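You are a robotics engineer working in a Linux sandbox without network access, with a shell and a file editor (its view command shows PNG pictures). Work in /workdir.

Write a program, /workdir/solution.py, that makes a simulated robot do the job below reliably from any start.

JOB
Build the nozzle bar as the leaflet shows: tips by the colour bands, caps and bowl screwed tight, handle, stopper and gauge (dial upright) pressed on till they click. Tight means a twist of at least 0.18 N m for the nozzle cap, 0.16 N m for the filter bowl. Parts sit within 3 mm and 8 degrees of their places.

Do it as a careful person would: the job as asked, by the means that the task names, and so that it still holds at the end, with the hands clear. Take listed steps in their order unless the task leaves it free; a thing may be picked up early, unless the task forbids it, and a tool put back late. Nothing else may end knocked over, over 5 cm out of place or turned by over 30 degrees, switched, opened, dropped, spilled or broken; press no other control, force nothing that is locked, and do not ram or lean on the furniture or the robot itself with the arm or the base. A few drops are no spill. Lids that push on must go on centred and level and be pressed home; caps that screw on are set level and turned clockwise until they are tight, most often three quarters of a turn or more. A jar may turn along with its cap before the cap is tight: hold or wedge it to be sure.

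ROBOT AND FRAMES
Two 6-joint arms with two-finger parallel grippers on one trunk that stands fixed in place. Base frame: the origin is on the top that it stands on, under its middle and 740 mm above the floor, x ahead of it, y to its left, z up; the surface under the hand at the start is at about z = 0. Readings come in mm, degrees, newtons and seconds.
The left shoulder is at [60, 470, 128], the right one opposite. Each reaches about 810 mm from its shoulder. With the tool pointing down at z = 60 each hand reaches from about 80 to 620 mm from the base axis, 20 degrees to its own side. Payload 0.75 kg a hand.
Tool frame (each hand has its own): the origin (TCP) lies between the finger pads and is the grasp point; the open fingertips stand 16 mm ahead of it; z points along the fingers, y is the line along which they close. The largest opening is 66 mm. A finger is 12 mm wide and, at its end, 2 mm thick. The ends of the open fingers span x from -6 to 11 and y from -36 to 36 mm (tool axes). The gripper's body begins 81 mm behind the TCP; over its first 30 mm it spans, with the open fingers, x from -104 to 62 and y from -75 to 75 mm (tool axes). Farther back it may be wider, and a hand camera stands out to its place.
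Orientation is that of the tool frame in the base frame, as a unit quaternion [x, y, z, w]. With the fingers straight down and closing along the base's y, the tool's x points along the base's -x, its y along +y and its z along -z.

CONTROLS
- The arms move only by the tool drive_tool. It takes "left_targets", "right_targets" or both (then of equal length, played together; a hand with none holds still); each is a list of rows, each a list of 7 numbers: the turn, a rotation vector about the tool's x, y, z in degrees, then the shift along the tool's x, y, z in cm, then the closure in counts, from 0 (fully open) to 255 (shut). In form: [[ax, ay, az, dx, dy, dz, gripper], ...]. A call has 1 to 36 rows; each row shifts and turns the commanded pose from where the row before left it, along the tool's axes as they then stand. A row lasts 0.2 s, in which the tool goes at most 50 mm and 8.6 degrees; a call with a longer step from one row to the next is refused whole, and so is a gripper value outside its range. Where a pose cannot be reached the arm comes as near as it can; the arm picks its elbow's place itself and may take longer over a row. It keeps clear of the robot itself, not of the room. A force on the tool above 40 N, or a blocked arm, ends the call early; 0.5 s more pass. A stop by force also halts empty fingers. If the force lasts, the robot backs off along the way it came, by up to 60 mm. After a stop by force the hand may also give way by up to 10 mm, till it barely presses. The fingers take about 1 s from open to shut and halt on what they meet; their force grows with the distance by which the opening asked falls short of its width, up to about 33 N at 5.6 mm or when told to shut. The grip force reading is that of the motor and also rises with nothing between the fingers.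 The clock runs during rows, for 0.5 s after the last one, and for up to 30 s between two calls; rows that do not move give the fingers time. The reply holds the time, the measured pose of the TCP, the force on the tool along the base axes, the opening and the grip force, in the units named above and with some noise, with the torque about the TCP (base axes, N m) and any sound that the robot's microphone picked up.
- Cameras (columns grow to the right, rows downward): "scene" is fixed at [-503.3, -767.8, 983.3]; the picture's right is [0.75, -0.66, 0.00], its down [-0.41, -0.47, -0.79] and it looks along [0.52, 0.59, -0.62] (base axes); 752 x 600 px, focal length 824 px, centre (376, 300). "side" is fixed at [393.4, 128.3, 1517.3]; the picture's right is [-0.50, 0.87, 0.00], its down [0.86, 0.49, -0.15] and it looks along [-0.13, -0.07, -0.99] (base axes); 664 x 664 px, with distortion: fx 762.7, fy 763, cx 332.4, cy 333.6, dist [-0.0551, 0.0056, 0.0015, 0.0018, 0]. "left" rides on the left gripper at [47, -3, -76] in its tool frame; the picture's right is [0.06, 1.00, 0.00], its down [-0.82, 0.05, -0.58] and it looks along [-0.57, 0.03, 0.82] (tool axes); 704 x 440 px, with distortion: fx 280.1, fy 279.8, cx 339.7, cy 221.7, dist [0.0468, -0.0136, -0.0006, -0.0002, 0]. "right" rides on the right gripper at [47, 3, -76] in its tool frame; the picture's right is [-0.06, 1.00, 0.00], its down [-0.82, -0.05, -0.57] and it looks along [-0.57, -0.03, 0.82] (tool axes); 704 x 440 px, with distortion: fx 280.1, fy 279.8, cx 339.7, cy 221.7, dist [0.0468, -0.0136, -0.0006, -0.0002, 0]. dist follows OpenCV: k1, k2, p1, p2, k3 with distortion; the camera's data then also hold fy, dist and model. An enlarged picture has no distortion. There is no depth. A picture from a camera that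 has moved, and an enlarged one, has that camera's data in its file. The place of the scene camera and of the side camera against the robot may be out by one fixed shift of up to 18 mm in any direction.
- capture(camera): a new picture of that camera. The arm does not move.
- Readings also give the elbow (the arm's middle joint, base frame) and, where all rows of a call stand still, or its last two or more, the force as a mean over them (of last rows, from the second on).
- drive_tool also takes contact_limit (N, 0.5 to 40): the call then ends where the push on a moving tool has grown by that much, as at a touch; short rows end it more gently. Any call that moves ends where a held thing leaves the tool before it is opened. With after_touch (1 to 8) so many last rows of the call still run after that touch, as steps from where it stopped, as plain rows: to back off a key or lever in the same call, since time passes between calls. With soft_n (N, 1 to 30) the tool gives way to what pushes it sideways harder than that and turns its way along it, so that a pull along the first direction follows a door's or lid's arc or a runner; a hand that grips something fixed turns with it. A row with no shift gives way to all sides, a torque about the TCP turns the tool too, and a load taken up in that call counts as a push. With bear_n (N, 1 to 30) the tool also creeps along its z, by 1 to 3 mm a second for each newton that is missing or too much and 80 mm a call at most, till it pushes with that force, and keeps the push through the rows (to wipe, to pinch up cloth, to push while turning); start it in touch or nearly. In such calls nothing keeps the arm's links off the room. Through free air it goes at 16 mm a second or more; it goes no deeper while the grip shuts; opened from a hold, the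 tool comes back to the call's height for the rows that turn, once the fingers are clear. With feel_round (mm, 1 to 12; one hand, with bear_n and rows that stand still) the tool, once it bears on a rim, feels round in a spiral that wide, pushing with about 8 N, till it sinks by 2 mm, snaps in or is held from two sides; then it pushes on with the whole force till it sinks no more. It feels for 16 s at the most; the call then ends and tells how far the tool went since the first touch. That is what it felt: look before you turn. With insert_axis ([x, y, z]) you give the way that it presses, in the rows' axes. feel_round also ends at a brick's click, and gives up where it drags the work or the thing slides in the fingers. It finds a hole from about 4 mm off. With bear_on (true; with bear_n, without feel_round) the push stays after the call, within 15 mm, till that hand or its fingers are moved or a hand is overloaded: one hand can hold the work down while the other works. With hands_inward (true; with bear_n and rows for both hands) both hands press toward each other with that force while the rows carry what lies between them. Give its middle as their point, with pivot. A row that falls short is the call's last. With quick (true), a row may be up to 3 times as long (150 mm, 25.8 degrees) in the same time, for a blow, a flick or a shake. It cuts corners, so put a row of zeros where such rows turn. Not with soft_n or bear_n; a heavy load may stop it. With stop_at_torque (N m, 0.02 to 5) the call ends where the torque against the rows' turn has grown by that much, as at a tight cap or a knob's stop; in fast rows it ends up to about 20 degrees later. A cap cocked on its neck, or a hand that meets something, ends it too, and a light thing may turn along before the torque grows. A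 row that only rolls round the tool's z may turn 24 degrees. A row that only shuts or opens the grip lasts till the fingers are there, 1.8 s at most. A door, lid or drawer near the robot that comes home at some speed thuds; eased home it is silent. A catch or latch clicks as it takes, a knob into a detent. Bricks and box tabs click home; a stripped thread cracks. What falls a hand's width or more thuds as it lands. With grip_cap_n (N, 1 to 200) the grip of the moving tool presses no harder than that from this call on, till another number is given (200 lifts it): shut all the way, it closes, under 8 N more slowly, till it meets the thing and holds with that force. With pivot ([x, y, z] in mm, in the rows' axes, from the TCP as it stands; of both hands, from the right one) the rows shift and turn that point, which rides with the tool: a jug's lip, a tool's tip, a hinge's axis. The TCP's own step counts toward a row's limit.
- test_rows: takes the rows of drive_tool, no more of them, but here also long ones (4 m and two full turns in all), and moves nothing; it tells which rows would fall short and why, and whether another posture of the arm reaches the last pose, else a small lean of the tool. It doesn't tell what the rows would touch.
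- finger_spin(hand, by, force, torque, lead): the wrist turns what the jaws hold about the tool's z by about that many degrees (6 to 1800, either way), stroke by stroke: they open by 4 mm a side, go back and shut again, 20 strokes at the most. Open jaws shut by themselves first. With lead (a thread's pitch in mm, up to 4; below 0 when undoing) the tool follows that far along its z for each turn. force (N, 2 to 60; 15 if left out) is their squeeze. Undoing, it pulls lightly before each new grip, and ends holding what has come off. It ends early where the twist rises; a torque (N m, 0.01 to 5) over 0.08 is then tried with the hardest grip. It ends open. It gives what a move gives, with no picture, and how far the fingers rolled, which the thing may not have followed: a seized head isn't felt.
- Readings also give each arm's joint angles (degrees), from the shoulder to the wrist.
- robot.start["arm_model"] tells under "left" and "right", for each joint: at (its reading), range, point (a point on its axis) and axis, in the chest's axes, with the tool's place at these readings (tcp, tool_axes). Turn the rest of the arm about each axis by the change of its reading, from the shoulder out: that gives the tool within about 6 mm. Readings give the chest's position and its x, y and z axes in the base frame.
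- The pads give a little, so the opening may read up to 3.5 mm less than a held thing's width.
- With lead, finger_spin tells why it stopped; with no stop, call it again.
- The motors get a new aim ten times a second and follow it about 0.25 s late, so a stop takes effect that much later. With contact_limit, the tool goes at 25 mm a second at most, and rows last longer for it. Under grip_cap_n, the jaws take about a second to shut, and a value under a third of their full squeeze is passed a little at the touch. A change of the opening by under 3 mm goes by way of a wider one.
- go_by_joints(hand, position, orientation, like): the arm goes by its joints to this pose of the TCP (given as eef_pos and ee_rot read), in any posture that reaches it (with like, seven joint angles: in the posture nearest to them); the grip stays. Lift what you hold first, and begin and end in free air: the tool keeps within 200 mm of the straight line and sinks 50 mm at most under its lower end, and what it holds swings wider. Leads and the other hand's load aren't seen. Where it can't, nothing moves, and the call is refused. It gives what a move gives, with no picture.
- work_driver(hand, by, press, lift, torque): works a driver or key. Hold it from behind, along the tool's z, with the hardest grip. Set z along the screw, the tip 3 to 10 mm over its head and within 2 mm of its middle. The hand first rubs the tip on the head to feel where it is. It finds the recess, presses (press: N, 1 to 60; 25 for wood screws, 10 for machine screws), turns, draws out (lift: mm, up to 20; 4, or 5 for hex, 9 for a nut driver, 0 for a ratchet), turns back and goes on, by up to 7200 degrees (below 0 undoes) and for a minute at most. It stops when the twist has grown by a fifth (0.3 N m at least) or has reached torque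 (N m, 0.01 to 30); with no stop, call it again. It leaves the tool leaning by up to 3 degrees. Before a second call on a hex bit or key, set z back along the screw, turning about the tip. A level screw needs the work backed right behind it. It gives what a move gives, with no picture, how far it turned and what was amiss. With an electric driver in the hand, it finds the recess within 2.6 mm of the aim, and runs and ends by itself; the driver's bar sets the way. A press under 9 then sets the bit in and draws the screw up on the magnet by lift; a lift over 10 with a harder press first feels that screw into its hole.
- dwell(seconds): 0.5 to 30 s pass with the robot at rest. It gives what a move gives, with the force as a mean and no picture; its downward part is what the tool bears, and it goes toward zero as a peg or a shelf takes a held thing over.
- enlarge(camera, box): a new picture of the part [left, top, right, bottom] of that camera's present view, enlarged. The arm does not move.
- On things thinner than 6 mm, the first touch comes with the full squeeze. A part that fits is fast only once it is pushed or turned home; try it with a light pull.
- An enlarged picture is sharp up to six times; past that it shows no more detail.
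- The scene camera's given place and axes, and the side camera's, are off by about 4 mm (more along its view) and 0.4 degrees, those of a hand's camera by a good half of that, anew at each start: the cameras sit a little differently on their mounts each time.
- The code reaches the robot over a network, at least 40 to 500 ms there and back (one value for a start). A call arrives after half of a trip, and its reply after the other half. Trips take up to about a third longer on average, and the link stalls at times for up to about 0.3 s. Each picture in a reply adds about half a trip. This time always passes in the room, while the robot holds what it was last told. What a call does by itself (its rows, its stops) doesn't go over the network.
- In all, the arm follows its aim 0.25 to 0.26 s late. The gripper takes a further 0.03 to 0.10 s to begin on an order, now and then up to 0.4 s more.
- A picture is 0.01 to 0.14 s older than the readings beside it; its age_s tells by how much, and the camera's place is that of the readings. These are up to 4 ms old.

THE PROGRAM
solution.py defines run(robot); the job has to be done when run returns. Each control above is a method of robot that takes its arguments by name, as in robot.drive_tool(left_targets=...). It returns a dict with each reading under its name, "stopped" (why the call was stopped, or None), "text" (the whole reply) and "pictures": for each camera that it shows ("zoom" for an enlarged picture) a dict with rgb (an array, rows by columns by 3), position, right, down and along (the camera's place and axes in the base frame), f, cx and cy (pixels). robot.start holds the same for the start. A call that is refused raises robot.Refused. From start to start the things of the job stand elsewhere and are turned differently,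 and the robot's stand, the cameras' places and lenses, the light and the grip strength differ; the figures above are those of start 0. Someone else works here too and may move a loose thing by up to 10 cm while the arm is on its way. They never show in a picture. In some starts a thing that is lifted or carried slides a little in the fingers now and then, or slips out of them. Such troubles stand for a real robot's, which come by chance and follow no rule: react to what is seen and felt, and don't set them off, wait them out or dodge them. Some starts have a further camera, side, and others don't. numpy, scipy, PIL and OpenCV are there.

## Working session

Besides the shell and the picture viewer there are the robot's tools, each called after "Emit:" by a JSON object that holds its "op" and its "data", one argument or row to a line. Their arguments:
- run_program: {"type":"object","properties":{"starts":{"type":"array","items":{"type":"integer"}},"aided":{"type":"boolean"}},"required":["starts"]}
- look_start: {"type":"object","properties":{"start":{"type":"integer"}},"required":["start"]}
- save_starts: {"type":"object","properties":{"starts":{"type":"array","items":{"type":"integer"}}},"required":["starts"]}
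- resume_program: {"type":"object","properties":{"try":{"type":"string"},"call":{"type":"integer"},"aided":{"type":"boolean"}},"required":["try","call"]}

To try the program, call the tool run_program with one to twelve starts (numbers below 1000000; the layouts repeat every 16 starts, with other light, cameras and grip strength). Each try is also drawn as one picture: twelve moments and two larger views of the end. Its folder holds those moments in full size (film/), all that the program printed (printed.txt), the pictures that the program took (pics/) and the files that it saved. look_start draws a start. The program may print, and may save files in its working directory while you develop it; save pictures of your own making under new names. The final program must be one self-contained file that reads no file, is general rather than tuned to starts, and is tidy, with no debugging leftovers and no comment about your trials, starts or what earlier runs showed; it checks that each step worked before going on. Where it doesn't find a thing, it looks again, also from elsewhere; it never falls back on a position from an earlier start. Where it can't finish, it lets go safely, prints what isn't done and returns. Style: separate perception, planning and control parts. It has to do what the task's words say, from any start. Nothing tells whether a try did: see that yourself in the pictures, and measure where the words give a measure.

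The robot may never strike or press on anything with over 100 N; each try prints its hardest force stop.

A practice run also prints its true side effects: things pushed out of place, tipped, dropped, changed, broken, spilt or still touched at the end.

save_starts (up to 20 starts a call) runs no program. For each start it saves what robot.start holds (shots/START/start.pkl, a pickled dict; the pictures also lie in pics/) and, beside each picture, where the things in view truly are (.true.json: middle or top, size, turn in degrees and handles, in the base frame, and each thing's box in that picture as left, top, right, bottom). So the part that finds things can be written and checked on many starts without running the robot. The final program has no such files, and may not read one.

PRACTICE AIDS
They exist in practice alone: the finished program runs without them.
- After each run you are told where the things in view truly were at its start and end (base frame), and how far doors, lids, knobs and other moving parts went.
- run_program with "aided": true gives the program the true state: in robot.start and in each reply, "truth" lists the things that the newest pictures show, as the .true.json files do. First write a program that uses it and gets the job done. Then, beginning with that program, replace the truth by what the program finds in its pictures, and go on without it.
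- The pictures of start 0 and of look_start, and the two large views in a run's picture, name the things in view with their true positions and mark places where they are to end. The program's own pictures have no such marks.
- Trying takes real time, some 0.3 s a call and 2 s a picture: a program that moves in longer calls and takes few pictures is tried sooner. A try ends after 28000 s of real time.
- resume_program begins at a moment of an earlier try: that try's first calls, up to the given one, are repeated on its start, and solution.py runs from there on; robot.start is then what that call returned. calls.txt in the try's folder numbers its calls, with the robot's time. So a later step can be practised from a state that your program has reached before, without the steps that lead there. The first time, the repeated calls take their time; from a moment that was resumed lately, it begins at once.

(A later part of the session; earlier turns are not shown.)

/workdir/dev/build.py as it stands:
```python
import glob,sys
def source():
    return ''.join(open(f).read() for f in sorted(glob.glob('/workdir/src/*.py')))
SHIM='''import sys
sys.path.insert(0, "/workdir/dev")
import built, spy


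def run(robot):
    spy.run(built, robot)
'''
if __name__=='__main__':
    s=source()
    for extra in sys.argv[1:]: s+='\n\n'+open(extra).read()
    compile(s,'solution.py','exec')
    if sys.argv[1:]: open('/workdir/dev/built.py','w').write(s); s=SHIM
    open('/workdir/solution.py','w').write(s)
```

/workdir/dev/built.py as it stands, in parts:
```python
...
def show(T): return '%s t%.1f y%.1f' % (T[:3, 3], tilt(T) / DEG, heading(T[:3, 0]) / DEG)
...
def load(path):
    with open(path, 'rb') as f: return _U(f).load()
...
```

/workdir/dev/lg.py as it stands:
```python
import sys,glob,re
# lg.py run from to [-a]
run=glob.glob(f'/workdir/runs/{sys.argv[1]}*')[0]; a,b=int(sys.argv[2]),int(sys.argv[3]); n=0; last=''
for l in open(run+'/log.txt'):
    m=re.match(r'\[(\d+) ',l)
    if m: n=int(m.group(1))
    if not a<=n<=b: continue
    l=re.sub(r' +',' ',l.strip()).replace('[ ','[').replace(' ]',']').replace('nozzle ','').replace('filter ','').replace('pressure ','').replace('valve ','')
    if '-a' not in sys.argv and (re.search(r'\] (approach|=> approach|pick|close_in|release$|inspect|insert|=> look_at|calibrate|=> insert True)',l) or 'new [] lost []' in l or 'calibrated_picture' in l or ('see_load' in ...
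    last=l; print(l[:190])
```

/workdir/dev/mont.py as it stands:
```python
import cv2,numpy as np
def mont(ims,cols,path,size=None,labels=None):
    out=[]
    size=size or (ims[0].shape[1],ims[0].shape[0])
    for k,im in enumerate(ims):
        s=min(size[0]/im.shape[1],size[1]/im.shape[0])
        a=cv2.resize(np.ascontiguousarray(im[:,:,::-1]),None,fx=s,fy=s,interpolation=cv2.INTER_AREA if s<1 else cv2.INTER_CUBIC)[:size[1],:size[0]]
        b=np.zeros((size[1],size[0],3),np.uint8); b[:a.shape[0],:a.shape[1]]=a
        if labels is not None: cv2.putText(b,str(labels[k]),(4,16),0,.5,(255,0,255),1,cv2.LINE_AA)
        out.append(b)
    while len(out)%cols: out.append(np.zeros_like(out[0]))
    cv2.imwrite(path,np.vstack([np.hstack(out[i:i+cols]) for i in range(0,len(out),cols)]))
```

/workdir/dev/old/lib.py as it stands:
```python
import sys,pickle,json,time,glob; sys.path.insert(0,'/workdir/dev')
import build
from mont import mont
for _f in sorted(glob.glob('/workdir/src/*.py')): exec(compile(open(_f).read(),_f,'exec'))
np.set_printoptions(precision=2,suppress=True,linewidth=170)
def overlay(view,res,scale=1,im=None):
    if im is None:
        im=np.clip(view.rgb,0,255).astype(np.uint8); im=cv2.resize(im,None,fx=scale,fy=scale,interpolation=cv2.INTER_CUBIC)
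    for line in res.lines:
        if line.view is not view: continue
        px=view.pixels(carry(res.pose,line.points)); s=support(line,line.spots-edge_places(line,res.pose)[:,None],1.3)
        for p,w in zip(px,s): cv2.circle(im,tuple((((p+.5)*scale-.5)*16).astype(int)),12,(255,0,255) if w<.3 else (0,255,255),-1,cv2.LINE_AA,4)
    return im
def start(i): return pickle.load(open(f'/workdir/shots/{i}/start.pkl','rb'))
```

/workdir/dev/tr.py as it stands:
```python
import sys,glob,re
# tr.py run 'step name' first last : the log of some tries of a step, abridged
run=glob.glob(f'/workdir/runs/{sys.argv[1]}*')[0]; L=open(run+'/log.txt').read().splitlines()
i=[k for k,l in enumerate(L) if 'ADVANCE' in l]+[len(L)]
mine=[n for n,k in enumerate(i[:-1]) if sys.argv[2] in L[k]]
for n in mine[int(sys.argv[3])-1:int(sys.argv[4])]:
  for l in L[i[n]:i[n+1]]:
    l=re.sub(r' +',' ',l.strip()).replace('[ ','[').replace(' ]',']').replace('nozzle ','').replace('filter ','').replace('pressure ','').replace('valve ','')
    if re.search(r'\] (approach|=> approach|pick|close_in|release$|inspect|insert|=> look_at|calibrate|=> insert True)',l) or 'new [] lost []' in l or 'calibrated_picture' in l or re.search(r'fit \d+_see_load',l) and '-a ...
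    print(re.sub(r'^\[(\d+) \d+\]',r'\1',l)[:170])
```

View /workdir/pics/s.png

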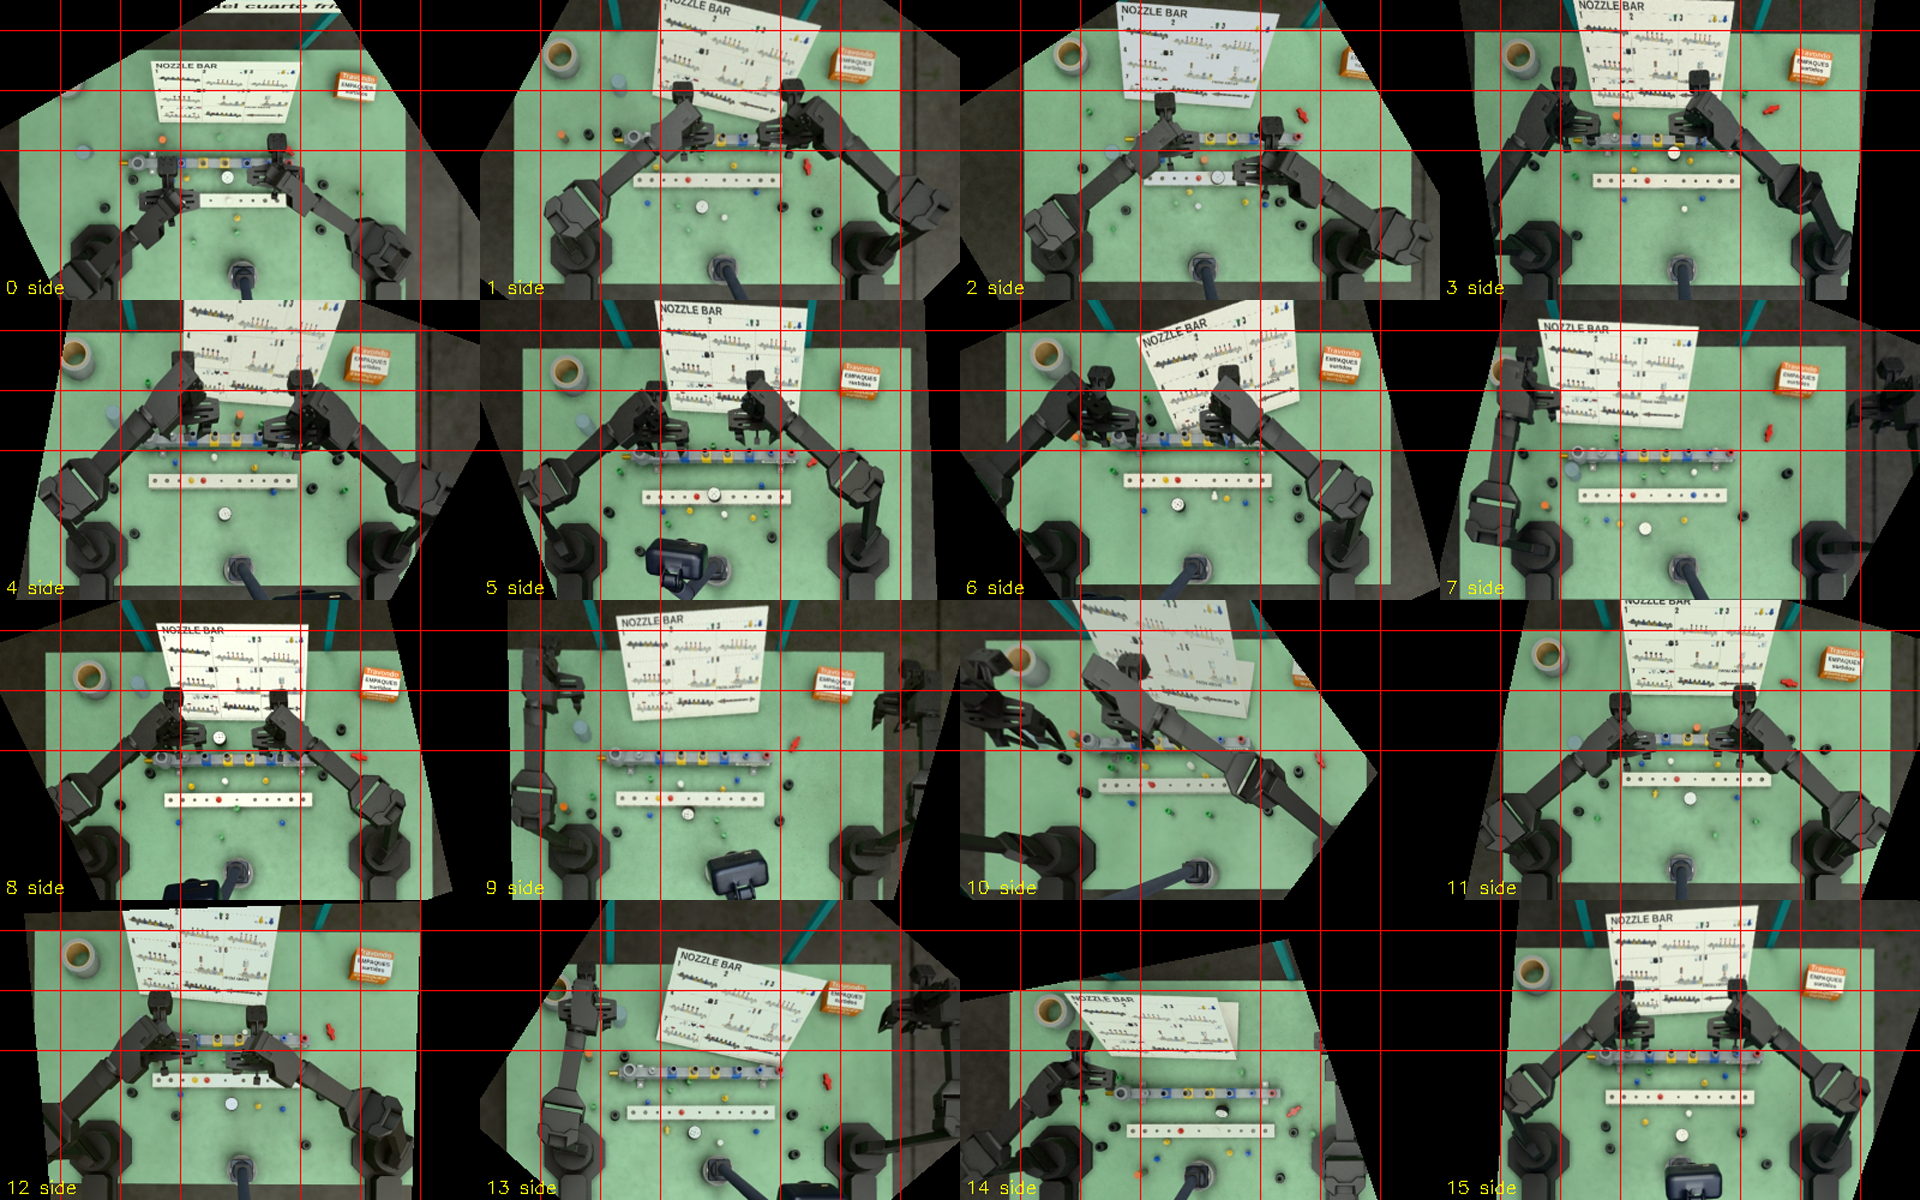

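```bash
cd /workdir/dev; python3 tr.py '032_start94' 'stopper' 1 5 | grep -v -E 'FOLLOW|SIGHT|sight_socket|stops so far' | cut -c1-200 | head -70; sed -n 168,178p ../runs/032_start80/calls.txt | cut -c1-250
```

```text
966 ==== ADVANCE stopper try 1
966 choose_grasp G(left lean0 w19 o34 c0.0) (1.4s)
967 move left [260.7 755.4 87.2] t180.0 y-109.4 None
971 examine 744 stopper@[260. 753.6 6.] t0.0 y-88.5 moved [0. 0. 0.]
971 choose_grasp G(left lean0 w19 o34 c0.0) (1.4s)
974 fit 745_pinpoint score 0.00 n 387 chg [-2.5 -0.1 0.5 0.1 0.2 0.1]
stopper: the stopper has moved
974 recover stopper
976 look_at (260.02, 753.56, 19.50) 150
976 move left [251.3 738.4 169.5] t180.0 y-120.0 None
979 ==== ADVANCE stopper try 2
979 choose_grasp G(left lean0 w19 o34 c0.2) (1.5s)
979 move left [261.8 754.4 87.2] t180.0 y-154.4 None
983 examine 750 stopper@[260. 753.6 6.] t0.0 y-88.5 moved [0. 0. 0.]
983 choose_grasp G(left lean0 w19 o34 c0.0) (1.7s)
986 fit 751_pinpoint score 0.00 n 239 chg [-0.5 -0. 0.1 0. 0. 0.]
stopper: the stopper has moved
986 recover stopper
988 look_at (260.02, 753.56, 19.50) 150
988 move left [244.9 744.8 169.5] t180.0 y-150.0 None
991 ==== ADVANCE stopper try 3
991 choose_grasp G(left lean0 w19 o34 c0.2) (1.6s)
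991 move left [261.9 752.9 87.2] t180.0 y160.6 None
995 examine 756 None moved None
stopper: the stopper isn't where it was
995 recover stopper
997 look_at (260.02, 753.56, 19.50) 150
997 move left [244.9 762.3 169.5] t180.0 y150.0 None
1000 ==== ADVANCE stopper try 4
1000 look_at [200. 540. 19.5] 130 [1. 0. 0.]
1000 move left [206.2 550.8 149.5] t180.0 y60.0 None
1002 stock 760 0.9s 4 new ['red tip@[139.9 30. -0.3] t0.0 y-0.0'] lost []
1002 look_at [340. 540. 19.5] 130 [1. 0. 0.]
1002 move left [350.8 546.2 149.5] t180.0 y30.0 None
1004 look_at [330. 470. 19.5] 180 None
1004 move left [351.7 482.5 199.5] t180.0 y30.0 None
1006 look_at [130. 470. 19.5] 180 None
1006 move left [161.4 488.1 244.5] t180.0 y30.0 None
1008 look_at [60. 540. 19.5] 130 [1. 0. 0.]
1008 look_at [480. 540. 19.5] 130 [1. 0. 0.]
1008 move left [490.8 546.2 149.5] t180.0 y30.0 None
1010 look_at [200. 540. 19.5] 130 [-1. -0. -0.]
1010 move left [187.5 540. 149.5] t180.0 y180.0 None
1012 look_at [340. 540. 19.5] 130 [-1. -0. -0.]
1012 move left [265.4 527.7 126.] t150.0 y178.3 None
1014 look_at [530. 470. 19.5] 180 None
1014 move left [505. 470. 199.5] t180.0 y180.0 None
1016 look_at [60. 540. 19.5] 130 [-1. -0. -0.]
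1016 look_at [200. 360. 19.5] 130 [1. 0. 0.]
1016 move left [212.5 360. 149.5] t180.0 y-0.0 None
1018 look_at [340. 360. 19.5] 130 [1. 0. 0.]
1018 move left [352.5 360. 149.5] t180.0 y-0.0 None
1020 look_at [480. 540. 19.5] 130 [-1. -0. -0.]
1020 move left [404.7 531.9 125.9] t150.0 y178.9 None
1022 look_at [620. 540. 19.5] 130 [1. 0. 0.]
1022 move left [626.2 529.2 149.5] t180.0 y-60.0 None
1024 look_at [60. 360. 19.5] 130 [1. 0. 0.]
1024 move left [66.2 349.2 149.5] t180.0 y-60.0 None
1027 look_at [480. 360. 19.5] 130 [1. 0. 0.]
1027 move left [480. 372.5 149.5] t180.0 y90.0 None
1029 look_at [330. 200. 19.5] 180 None
1029 move left [342.5 221.7 199.5] t180.0 y60.0 None
1031 look_at [200. 360. 19.5] 130 [-1. -0. -0.]
1031 move left [187.5 360. 149.5] t180.0 y180.0 None
1033 look_at [340. 360. 19.5] 130 [-1. -0. -0.]
1033 move left [270.5 388. 126.5] t150.0 y-176.6 None
1035 look_at [130. 200. 19.5] 180 None
1035 move left [117.5 221.7 199.5] t180.0 y120.0 None
1037 look_at [620. 540. 19.5] 130 [-1. -0. -0.]
1037 move left [544.5 534. 125.9] t150.0 y179.2 None
168 280.4 s drive_tool
169 280.4 s capture
170 281.6 s drive_tool
171 283.5 s drive_tool
172 283.6 s enlarge
173 284.9 s drive_tool
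174 286.9 s drive_tool
175 289.2 s drive_tool
176 290.1 s drive_tool
177 292.1 s drive_tool
178 295.4 s drive_tool
```

```bash
cd /workdir/dev; cat ../src/55_parts*; sed -n 120,270p ../src/40_fit*
```

```text
# ======================================================================================
# Perception: the loose parts
# ======================================================================================

SPOTTED_PAINTS = sorted({kind.paint for kind in KINDS})


def blobs(view, known):
    """Patches of a part's paint and size that the known solids don't explain: kinds and pixel."""
    stride = 2 if view.size[0] > 500 else 1
    tones = tone(view.rgb[::stride, ::stride])
    maps = np.array([paint_map(tones, paint) for paint in (*SPOTTED_PAINTS, "table", "grey")])
    labels = np.where(maps.max(0) > 0.4, maps.argmax(0), -1)
    pixels = np.stack(np.meshgrid(*(np.arange(0, size, 2 * stride) for size in view.size)), -1)
    _, _, behind, which = (a.reshape(*pixels.shape[:2], -1)[..., 0]
                           for a in view.cast(known, view.rays(pixels).reshape(-1, 3)))
    on_rack = np.isin(which, [number for number, (solid, _) in enumerate(known) if solid in RACK])
    for number, paint in enumerate(SPOTTED_PAINTS):
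        hidden = (cv2.dilate(np.uint8((which >= 0) & ~on_rack), np.ones((3, 3)))
                  | cv2.dilate(np.uint8(behind == PAINT[paint]), np.ones((5, 5))))
        hidden = cv2.resize(hidden, labels.shape[::-1], interpolation=cv2.INTER_NEAREST)
        mask = cv2.morphologyEx(np.uint8((labels == number) & (hidden == 0)), cv2.MORPH_CLOSE, np.ones((3, 3)))
        _, _, stats, middles = cv2.connectedComponentsWithStats(mask)
        kinds = [kind for kind in KINDS if kind.paint == paint]
        for count, pixel in zip(stats[1:, cv2.CC_STAT_AREA], middles[1:] * stride):
            point = view.ground(pixel, 15)
            area = count * (stride / view.scale(point)) ** 2
            on_table = TABLE_XS[0] < point[0] < TABLE_XS[1] and TABLE_YS[0] < point[1] < TABLE_YS[1]
            if (on_table and view.looks_down_on(point) and view.scale(point) > 0.5 and count > 5
                    and 0.1 * kinds[0].width ** 2 < area < 7 * max(kind.reach for kind in kinds) ** 2):
                yield kinds, pixel


class Patch:
    """A square of a view about a point: for each paint, how much better than the known solids it
    explains each cell."""
    CELLS = 24

    def __init__(self, view, point, half, known):
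        self.view, self.step = view, half / self.CELLS * view.scale(point)
        offsets = np.arange(-self.CELLS, self.CELLS + 1) * self.step
        pixels = view.pixels(point) + np.stack(np.meshgrid(offsets, offsets), -1)
        self.rays, self.shape = view.rays(pixels).reshape(-1, 3), pixels.shape[:2]
        depth, _, behind, _ = view.cast(known, self.rays)
        tones = tone(view.colours(pixels))
        like = np.array([paint_map(tones, paint) for paint in PAINTS], np.float32)
        self.clear = view.holds(pixels) & (depth.reshape(self.shape) > np.linalg.norm(point - view.eye) - 8)
        self.gains = (like - np.take_along_axis(like, behind.reshape(1, *self.shape), 0)) * self.clear

    def paints(self, part):
        _, _, paint, which = cast(part.solids, self.view.eye, self.rays)
        return np.where(which >= 0, paint, -1).reshape(self.shape)

    def gain(self, part):
        """By how many cells a part explains the patch better, and that as a share of its own cells."""
        paints = self.paints(part)
        cells = paints >= 0
        gain = np.take_along_axis(self.gains, paints[None], 0)[0][cells].sum()
        return gain, gain / max((cells & self.clear).sum(), 0.6 * cells.sum(), 1)

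    def spill(self, part):
        """The share of the cells round a part that show its paint too."""
        cells = np.uint8(self.paints(part) >= 0)
        width = 1 + 2 * int(np.ceil(2 / self.step))
        inner, outer = (cv2.dilate(cells, np.ones((size, size))) for size in (width, width + 4))
        ring = (outer > inner) & self.clear
        return (self.gains[PAINT[part.kind.paint]][ring] > 0.3).sum() / (ring.sum() + 1)

    def slide(self, part, reach):
        """Slides a part along the table to where it explains the patch best; tells its gain there."""
        paints = self.paints(part)
        total = sum(cv2.filter2D(self.gains[paint], -1, np.float32(paints == paint), borderType=cv2.BORDER_CONSTANT)
                    for paint in np.unique(paints[paints >= 0])) + np.zeros(self.shape)
        offsets = np.stack(np.meshgrid(*[np.arange(-self.CELLS, self.CELLS + 1)] * 2), -1) * self.step
        total[np.linalg.norm(offsets, axis=2) > reach * self.view.scale(part.middle)] = -np.inf
        best = np.unravel_index(total.argmax(), self.shape)
        middle = self.view.ground(self.view.pixels(part.middle) + offsets[best], part.middle[2])
        part.pose = frame(middle - part.middle) @ part.pose
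        return total[best]


def resting_poses(kind):
    for tilt_deg in kind.tilts:
        count = 1 if tilt_deg % 180 == 0 else 16
        turns = np.arange(12) * np.pi / 12 if kind is HANDLE and count == 1 else np.arange(count) * 2 * np.pi / count
        yield from (kind.resting(tilt_deg, turn) for turn in turns)


def stands(part):
    return tilt(part.pose) < 12 * DEG


def refit(view, part, others, shift=2.5):
    """Fits a resting part's edges; one that doesn't stand may lean on something."""
    level = abs(part.pose[2, 2]) > np.cos(12 * DEG)
    covariance = (spread_at(part.pose, frame(part.middle), (shift, shift, 2), (0.8, 0.8, 3 * shift)) if level
                  else spread_at(part.pose, frame(part.middle), (shift, shift, 2.5), (5, 5, 3 * shift)))
    return fit(view, part.kind.solids, part.pose, covariance, others, slack=part.kind.slack)


def beside_rack(rack, point):
    return RACK[0].distance(carry(inverse(rack), [(*point[:2], 5)]))[0]


def recognise(view, pixel, kinds, known, rack, closely=False):
    """The part, of one of these kinds and resting in any way, that a view shows near a pixel."""
    choices, apart = (9, 20 * DEG) if closely else (2, 40 * DEG)
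    reach = max(kind.reach for kind in kinds)
    patch = Patch(view, view.ground(pixel, 15), 2 * reach + 8, known)
    guesses = []
    for kind in kinds:
        for pose in resting_poses(kind):
            for floor in (0, kind.pocket if pose[2, 2] > 0.9 else RACK_TOP):
                height = carry(pose, kind.middle)[2] + floor
                point = view.ground(pixel, height)
                if floor == 0 or beside_rack(rack, point) < reach:
                    part = Part(kind, frame((*point[:2], floor)) @ pose, np.linalg.norm(point - view.eye))
                    gain = patch.slide(part, reach + 6)
                    if (beside_rack(rack, part.middle) < -2) == (floor > 0):
                        guesses.append((gain * (1.1 if stands(part) else 1), part))
    guesses.sort(key=lambda guess: -guess[0])
    tried, matches = [], []
    for gain, part in guesses:
        alike = any(other.kind is part.kind and angle_between(other.pose[:3, 2], part.pose[:3, 2]) < apart
                    and (part.kind is not HANDLE or abs(other.pose[:3, 1] @ part.pose[:3, 1]) > np.cos(apart))
                    for other in tried)
        if alike or len(tried) == choices or gain <= max(0.6 * guesses[0][0], 0):
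            continue
        tried.append(part)
        found = refit(view, part, known)
        if closely:
            middle = carry(found.pose, part.kind.middle)
            back = view.ground(view.pixels(middle), part.middle[2]) - middle
            found = refit(view, Part(part.kind, frame(back) @ found.pose), known)
        part = Part(part.kind, found.pose, part.seen_from)
        gain, share = patch.gain(part)
        least_score = 0.15 if share > (0.45 if closely else 0.6) else 0.27
        if share > 0.2 and found.score > least_score and found.count >= 20 and patch.spill(part) < 0.2:
            matches.append((gain / guesses[0][0], (found.score - 0.25) * found.count + (5 if closely else 12) * stands(part),
                            found.count, part))
    count = np.mean([match[2] for match in matches]) if matches else 1
    return max(matches, key=lambda match: match[0] + match[1] / count, default=[None])[-1]


def pocket_is_filled(view, rack, known):
    """Whether the stopper, which is as white as the rack, covers its pocket; None if that isn't seen."""
    middle = rack @ frame((0, STOPPER_POCKET_Y, RACK_TOP))
    hole, rim = carry(middle, grid((-3, 0, 3), (-3, 0, 3), [0])), carry(middle, grid((-18, 18), (-15, 0, 15), [0]))
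    pixels = view.pixels(hole)
    depths = view.cast(known, view.rays(pixels))[0] - np.linalg.norm(hole - view.eye, axis=1)
    if not (view.holds(pixels, 15).all() and view.looks_down_on(hole[0])
            and depths.min() > -3 and view.scale(hole[0]) > 0.75):
        return None
    inside, outside = (tone(view.colours(view.pixels(points)[None]))[0] for points in (hole, rim))
    if np.abs(inside[:, 1:]).max() > 0.2:
        return None
    return bool(np.quantile(inside[:, 0], 0.2) > np.quantile(outside[:, 0], 0.7) - 0.45)


def is_gone(view, part, known):
    """Whether a view shows just the table and the known solids about where a part should be."""
    if not (view.holds(view.pixels(part.middle), 20) and view.looks_down_on(part.middle)
            and view.scale(part.middle) > 0.6):
        return False
    doubt = 0.03 * np.linalg.norm(part.middle - view.eye)
    patch = Patch(view, part.middle, part.kind.reach + doubt + 4, known)
    cells = patch.paints(part) >= 0
    return bool((patch.clear & cells).sum() > 0.8 * cells.sum()
                and patch.slide(Part(part.kind, part.pose), doubt) < -0.35 * cells.sum())


def is_missing(view, part, others):
    """Whether a view shows something else where other solids don't hide a part's paint."""
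    across = np.linspace(-0.5, 0.5, 11) * part.kind.width
    pixels = view.pixels(carry(part.pose, grid(across, across, np.linspace(0, part.kind.height, 21))))
    _, _, paint, which = view.cast(part.solids + others, view.rays(pixels))
    pixels = pixels[view.holds(pixels) & (which < len(part.solids)) & (paint == PAINT[part.kind.paint])]
    return len(pixels) > 150 and paint_map(tone(view.colours(pixels[None])), part.kind.paint).mean() < 0.15


def dial_turn(view, pose):
    """How far about the gauge's axis the top of the dial's print lies from the pose's x, if it is legible."""
    angles = np.arange(360) * DEG
    if angle_between(pose[:3, 2], view.eye - carry(pose, GAUGE.height * EZ)) > 70 * DEG:
        return None

    def ring(radii):
        points = np.stack([np.outer(radii, np.cos(angles)), np.outer(radii, np.sin(angles)),
                           np.full((len(radii), 360), GAUGE.height)], -1)
        return tone(view.colours(view.pixels(carry(pose, points)))).mean(0)

    def smooth(values, width):
        return cv2.GaussianBlur(np.tile(values, 3)[None], (0, 0), width)[0, 360:720]

    redness = smooth(ring(np.linspace(4, 8.5, 8))[:, 1], 4)
    if redness.max() - np.median(redness) < 0.08:
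        return None
    turn = angles[redness.argmax()] - 135 * DEG
    light = ring(np.linspace(16.3, 18.2, 4))[:, 0]
    ticks = ((smooth(light, 6) - light) * np.exp(16j * angles)).sum()
    return turn + np.clip(wrap(np.angle(ticks) / 16 - turn, 22.5 * DEG), -6 * DEG, 6 * DEG)


def read_dial(view, part):
    """Turns a gauge's pose about its axis so that its x points to the top of the dial's print."""
    turn = dial_turn(view, part.pose) if part.kind is GAUGE else None
    if turn is not None:
        part.pose, part.dial_read = part.pose @ frame(R=rot(EZ * turn)), True


def is_turned_right(part, bar):
    """Whether a gauge's print is upright from the bar's front, or a handle's wings lie along the bar."""
    turn, turns = heading((inverse(bar) @ part.pose)[:3, 0]), part.kind.turns
    return not turns or part.turn_known and abs(wrap(turn, 2 * np.pi / turns)) < 4 * DEG


    directions across the edges in the picture, and for both sides the tone expected and whether
    it is the model's own. Distances across the edges count in grains: so many pixels as the model
    may be out by."""

    def __init__(self, view, solids, pose, others, density, slack):
        self.view = view
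        own = placed(solids, pose)
        scene = own + others
        points, directions = [], []
        for solid, T in own:
            spacing = max(density / view.scale(carry(T, solid.middle)), 0.7)
            p, d = solid.edges(carry(inverse(T), view.eye), spacing)
            points.append(carry(T, p))
            directions.append(d @ T[:3, :3].T)
        points, directions = np.vstack(points), np.vstack(directions)
        pixels = view.pixels(points)
        across = unit(view.pixels(points + 0.01 * directions) - pixels)[:, ::-1] * (1, -1)
        keep = view.holds(pixels) & (view.local(points)[:, 2] > 20)
        sight = points[keep] - view.eye
        keep[keep] = view.cast(scene, unit(sight))[0] > np.linalg.norm(sight, axis=1) - 1.0
        points, pixels, across = points[keep], pixels[keep], across[keep]

        def beside(offset):
            _, normal, paint, which = view.cast(scene, view.rays(pixels + offset * across))
            return expected_tone(paint, normal), (which >= 0) & (which < len(own))

        tones, is_own = (np.stack(pair, 1) for pair in zip(beside(-1.3), beside(1.3)))
        hair = 0.1 * view.scale(points)[:, None]
        keep = np.linalg.norm(beside(-hair)[0] - beside(hair)[0], axis=1) > 0.1
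        keep &= (np.linalg.norm(tones[:, 0] - tones[:, 1], axis=1) > 0.12) & is_own.any(1)
        self.points, self.across = carry(inverse(pose), points[keep]), across[keep]
        self.tones, self.own = tones[keep], is_own[keep]
        self.grain = max(1.0, slack * np.median(view.scale(points))) if len(points) else 1.0
        self.spots = self.weights = None

    def places(self, pose):
        return (self.view.pixels(carry(pose, self.points)) * self.across).sum(1) / self.grain

    def slopes(self, pose):
        """How each point moves across its edge with a small change of the pose."""
        p = self.view.local(carry(pose, self.points))
        pull = self.across * self.view.focal / p[:, 2:] / self.grain
        force = np.c_[pull, -(pull * p[:, :2]).sum(1) / p[:, 2]] @ self.view.camera[:3, :3].T @ pose[:3, :3]
        return np.c_[force, np.cross(self.points, force)]

    def find_edges(self, pose, reach, shade, choices=5):
        """Notes, for each point, the likeliest edges in the picture within reach; the model's own
        faces may be darker than expected by up to the shade."""
        steps = int(reach * self.grain) + 4
        offsets = np.arange(-steps, steps + 1)
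        grid = self.view.pixels(carry(pose, self.points))[:, None] + offsets[:, None] * self.across[:, None]
        along = self.across[:, None, ::-1] * (1, -1)
        strip = sum(self.view.colours(grid + way * along) for way in (-1, 0, 1)) / 3
        slope = np.linalg.norm(strip[:, 4:-2] - strip[:, 2:-4], axis=2)
        before, at, after = slope[:, :-2], slope[:, 1:-1], slope[:, 2:]
        tones = tone(strip)
        inner, outer = tones[:, 2:-6], tones[:, 6:-2]
        weight = ((at > before) & (at >= after)) * at ** 2 / (at ** 2 + 8 ** 2) * self.view.holds(grid[:, 4:-4])
        expected = []
        for side, seen in enumerate((inner, outer)):
            own, lit = self.own[:, side, None], self.tones[:, side, None]
            expected.append(lit + np.clip(seen - lit, -shade * own[..., None], 0) * EX)
            floor = np.where(own, 0.03, 0.3)
            weight = weight * (floor + (1 - floor) * likeness(seen, expected[-1]))
        scale = (0.6, 1, 1)
        step, due = (inner - outer) * scale, (expected[0] - expected[1]) * scale
        agreement = np.clip((unit(step) * unit(due)).sum(2), 0, 1)
        size = np.linalg.norm(step, axis=2) / np.maximum(np.linalg.norm(due, axis=2), 0.07)
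        weight = weight * (0.1 + 0.9 * agreement ** 2) * np.minimum(size / 0.4, 1) ** 2
        best = np.argsort(-weight, axis=1)[:, :choices]
        fine = np.clip((after - before) / (2 * np.maximum(2 * at - before - after, 1e-6)), -0.5, 0.5)
        self.spots = np.take_along_axis(offsets[4:-4] + fine, best, 1) / self.grain + self.places(pose)[:, None]
        self.weights = np.take_along_axis(weight, best, 1)

    def gaps(self, pose):
        return self.spots - self.places(pose)[:, None]

    def support(self, gaps, width):
        """How well edges in the picture back each point; gaps lead from points to edges."""
        return (self.weights * np.exp(-0.5 * (gaps / width) ** 2)).max(-1)

    def likeliest_change(self, pose, covariance, tries=600):
        """Of many changes drawn from the covariance, the one that the edges back best, and how coarse it is."""
        slopes = self.slopes(pose)
        values, vectors = np.linalg.eigh(covariance)
        root = vectors * np.sqrt(np.maximum(values, 0))
        motion = slopes @ root
        strengths, modes = np.linalg.eigh(motion.T @ motion / len(motion))
        strengths = np.sqrt(np.maximum(strengths, 0))
        width = max(1.5, 0.2 * strengths[-1], 0.5 * strengths[-4])
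        draws = np.random.default_rng(0).normal(size=(tries, 6)) * (strengths > 0.7 * width) * 1.2
        draws[0] = 0
        changes = draws @ (root @ modes).T
        gaps = self.gaps(pose).astype(np.float32) - (changes @ slopes.T).astype(np.float32)[..., None]
        total = self.support(gaps, width).mean(1) - 0.004 * (draws ** 2).sum(1)
        return changes[total.argmax()], width


@dataclass
class Fit:
    """A model's pose in the world, what the picture alone tells about small changes of it, and
    the share of its outline that the picture backs."""
    pose: np.ndarray
    information: np.ndarray
    score: float = 0.0
    outline: Outline = None

    @property
    def covariance(self):
        return np.linalg.inv(self.information + np.linalg.inv(spread(100, 30)))

    @property
    def count(self):
        return len(self.outline.points) if self.outline else 0


def fit(view, solids, guess, covariance, others=(), passes=3, density=5, slack=0.2, shade=0.0):
    """Fits a model's edges to a view; the covariance is that of changes to the guessed pose."""
    prior = np.linalg.inv(covariance)
    pose, width, result = guess, 2.0, Fit(guess, np.zeros((6, 6)))
    for number in range(passes):
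        line = Outline(view, solids, pose, list(others), density * (1.6 if number == 0 else 1), slack)
        if len(line.points) < 6:
            break
        if number == 0:
            slopes = line.slopes(pose)
            sway = np.sqrt(np.quantile(((slopes @ covariance) * slopes).sum(1), 0.8))
            line.find_edges(pose, np.clip(2.5 * sway, 4, 70), shade)
            jump, width = line.likeliest_change(pose, covariance)
            pose = pose @ nudge(jump)
        else:
            line.find_edges(pose, 2.5 * width + 2, shade)
        for sigma in np.geomspace(width, max(0.3 * width, 0.9), 6):
            gaps, slopes = line.gaps(pose), line.slopes(pose) / sigma
            belief = line.weights * np.exp(-0.5 * (gaps / sigma) ** 2)
            belief /= belief.sum(1, keepdims=True) + 0.2
            information = slopes.T @ (slopes * belief.sum(1)[:, None]) / 4
            pull = slopes.T @ (belief * gaps).sum(1) / sigma / 4 - prior @ change(guess, pose)
            pose = pose @ nudge(np.linalg.solve(information + prior, pull))
        width = max(0.5 * width, 1.5)
        result = Fit(pose, information, float(line.support(line.gaps(pose), 1.3).mean()), line)
    return result
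```

```bash
cd /workdir/dev; python3 lg.py 032_start94 0 45 | cut -c1-170 | head -60; cat > tmp.py <<'EOF'
from lib import *
r='/workdir/runs/032_start94/'
job=load(sorted(glob.glob(r+'ck*.pkl'))[0]); w=job.world
print('bar',show(w.bar),'rack',show(w.rack),'leaf',show(w.leaflet),'base',show(w.base))
fs=sorted(glob.glob(r+'pics/0[0-3]*_*.png'))
fs=[f for f in fs if 'zoom' not in f and '000_' not in f][:9]; print(fs)
mont([cv2.imread(f)[:,:,::-1] for f in fs],3,'/workdir/pics/s.png',(600,430))
EOF
python3 tmp.py
```

```text
[0 0] survey
[3 4] fit 001_find_mount score 0.64 n 218 chg [1.5 -0.7 -1.1 -0.1 -0.1 0.1]
[4 6] find_mount left [45. -1.7 -74.1]
[7 9] fit 002_find_mount score 0.65 n 217 chg [0.6 0.3 -0.1 0.1 -0.1 -0.2]
[8 10] find_mount right [45.1 2.9 -74.7]
[10 10] first_sight left
[12 14] fit 003_fit_about score 0.13 n 507 chg [-14.4 -31.4 11. -4.3 3.7 -1.8]
[12 14] fit 004_fit_about score 0.48 n 412 chg [12.7 6.7 9.7 -2.8 -0.5 6.1]
[13 17] => first_sight View
[13 17] first_sight right
[15 20] fit 005_fit_about score 0.47 n 587 chg [-5.4 -21. -5.4 -1.1 -0.1 3.5]
[16 23] => first_sight View
[16 23] move left [252.9 120.5 170.] t180.0 y118.5 None
[18 27] move left [255.2 210.5 160.] t180.0 y-91.5 None
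[21 39] move right [247.1 -99.4 170.] t180.0 y-121.5 None
[23 42] move right [244.8 -189.4 160.] t180.0 y88.5 None
[25 49] fit 010_fit_level score 0.00 n 0 chg [0. 0. 0. 0. 0. 0.]
[25 49] fit 011_fit_level score 0.00 n 0 chg [0. 0. 0. 0. 0. 0.]
[25 49] fit 012_fit_level score 0.00 n 0 chg [0. 0. 0. 0. 0. 0.]
[25 49] fit 013_fit_level score 0.06 n 362 chg [2.1 -0.8 -0.3 -0.3 0. -2.7]
[25 49] fit 014_fit_level score 0.00 n 0 chg [0. 0. 0. 0. 0. 0.]
[25 49] fit 015_fit_level score 0.00 n 0 chg [0. 0. 0. 0. 0. 0.]
[25 49] fit 016_fit_level score 0.00 n 0 chg [0. 0. 0. 0. 0. 0.]
[25 49] fit 017_fit_level score 0.00 n 0 chg [0. 0. 0. 0. 0. 0.]
[25 49] fit 018_fit_level score 0.00 n 0 chg [0. 0. 0. 0. 0. 0.]
[25 49] fit 019_fit_level score 0.05 n 361 chg [1.1 -0.7 -1.1 -0.5 0. -0.4]
[25 49] fit 020_fit_level score 0.00 n 0 chg [0. 0. 0. 0. 0. 0.]
[25 49] fit 021_fit_level score 0.00 n 0 chg [0. 0. 0. 0. 0. 0.]
[25 49] fit 022_fit_level score 0.68 n 83 chg [-6.2 -1. -0. 0. 0. -0.1]
[25 49] fit 023_fit_level score 0.45 n 107 chg [-3.7 3.1 -0. 0. 0. -0.6]
[25 49] fit 024_fit_level score 0.76 n 116 chg [-2.2 -2.6 0. -0. 0. -0.]
[25 49] fit 025_fit_level score 0.51 n 77 chg [-5.1 0. -0. -0. 0. 0.1]
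[25 49] fit 026_fit_level score 0.77 n 85 chg [-3.6 5.4 0.1 0. -0. -0.2]
[25 49] fit 027_fit_level score 0.00 n 0 chg [0. 0. 0. 0. 0. 0.]
[25 49] fit 028_fit_level score 0.68 n 83 chg [-1.4 -1.7 -0.2 0. 0. -0.]
[25 49] fit 029_fit_level score 0.44 n 107 chg [0.5 2.2 0.1 -0. 0. -0.4]
[25 49] fit 030_fit_level score 0.77 n 116 chg [2.2 -2.6 0.5 -0.1 0. 0.1]
[25 49] fit 031_fit_level score 0.52 n 76 chg [-0.4 0. -0. -0. 0. 0.2]
[25 49] fit 032_fit_level score 0.77 n 84 chg [0.7 2.6 0.6 0.1 -0. 0.]
[25 49] fit 033_fit_level score 0.00 n 0 chg [0. 0. 0. 0. 0. 0.]
[25 49] stock 034 0.6s 3 new ['strainer@[335. -123.6 0.3] t0.1 y0.0', 'red tip@[142.4 78.9 1.4] t0.2 y-0.0', 'yellow tip@[67. -76.3 0.3] t0.0 y-0.0'] lost []
[25 49] stock 035 1.9s 8 new ['cap@[162.2 307.6 0.3] t0.1 y0.0', 'blue tip@[48.8 169.1 -0.4] t0.1 y-0.0', 'bowl@[381.5 409.7 -0.9] t0.2 y-2.8', 'strainer@[326.1 279.9 -0.
[25 49] stock 036 0.6s 9 new ['gauge@[230.1 -57.4 1.6] t49.0 y178.1'] lost []
[25 49] stock 037 1.1s 13 new ['cap@[-22.8 -240.5 -0.4] t0.1 y-0.0', 'cap@[130. -289.8 0.6] t0.1 y-0.0', 'blue tip@[62.3 -134.6 -0.6] t0.1 y-0.0', 'handle@[200.5 -292.4 -
[25 49] look_at [530. 470. 19.5] 180 None
[26 60] move left [505. 470. 199.5] t180.0 y180.0 None
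[28 62] look_at [330. 470. 19.5] 180 None
[28 62] move left [305. 470. 199.5] t180.0 y180.0 None
[30 66] look_at [130. 470. 19.5] 180 None
[30 66] move left [111.9 438.6 244.5] t180.0 y-120.0 None
[32 71] look_at [130. 200. 19.5] 180 None
[32 71] move left [108.3 187.5 199.5] t180.0 y-150.0 None
[34 75] stock 045 1.4s 16 new ['cap@[-30.1 447.4 15.2] t90.3 y-0.7', 'cap@[100.2 352.5 0.8] t0.1 y0.0', 'yellow tip@[109.5 134.8 -0.5] t0.1 y-0.0'] lost []
[34 75] look_at [330. 200. 19.5] 180 None
[34 75] move left [317.5 178.3 199.5] t180.0 y-120.0 None
[36 80] look_at [530. -200. 19.5] 180 None
[37 85] move right [508.3 -212.5 199.5] t180.0 y-150.0 None
[39 88] look_at [330. -200. 19.5] 180 None
[39 88] move right [308.3 -212.5 199.5] t180.0 y-150.0 None
[41 91] look_at [130. -200. 19.5] 180 None
bar [270.  10.   0.] t0.0 y-1.5 rack [315. 755.   0.] t0.0 y-88.5 leaf [391.34 104.99   0.  ] t0.0 y-3.1 base [ 0.99 16.97  0.12] t0.0 y-0.5
['/workdir/runs/032_start94/pics/010_scene.png', '/workdir/runs/032_start94/pics/011_side.png', '/workdir/runs/032_start94/pics/013_left.png', '/workdir/runs/032_start94/pics/017_right.png', '/workdir/runs/032_start94/pics/021_left.png', '/workdir/runs/032_start94/pics/024_left.png', '/workdir/runs/032_start94/pics/028_right.png', '/workdir/runs/032_start94/pics/031_right.png', '/workdir/runs/032_start94/pics/035_left.png']
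```

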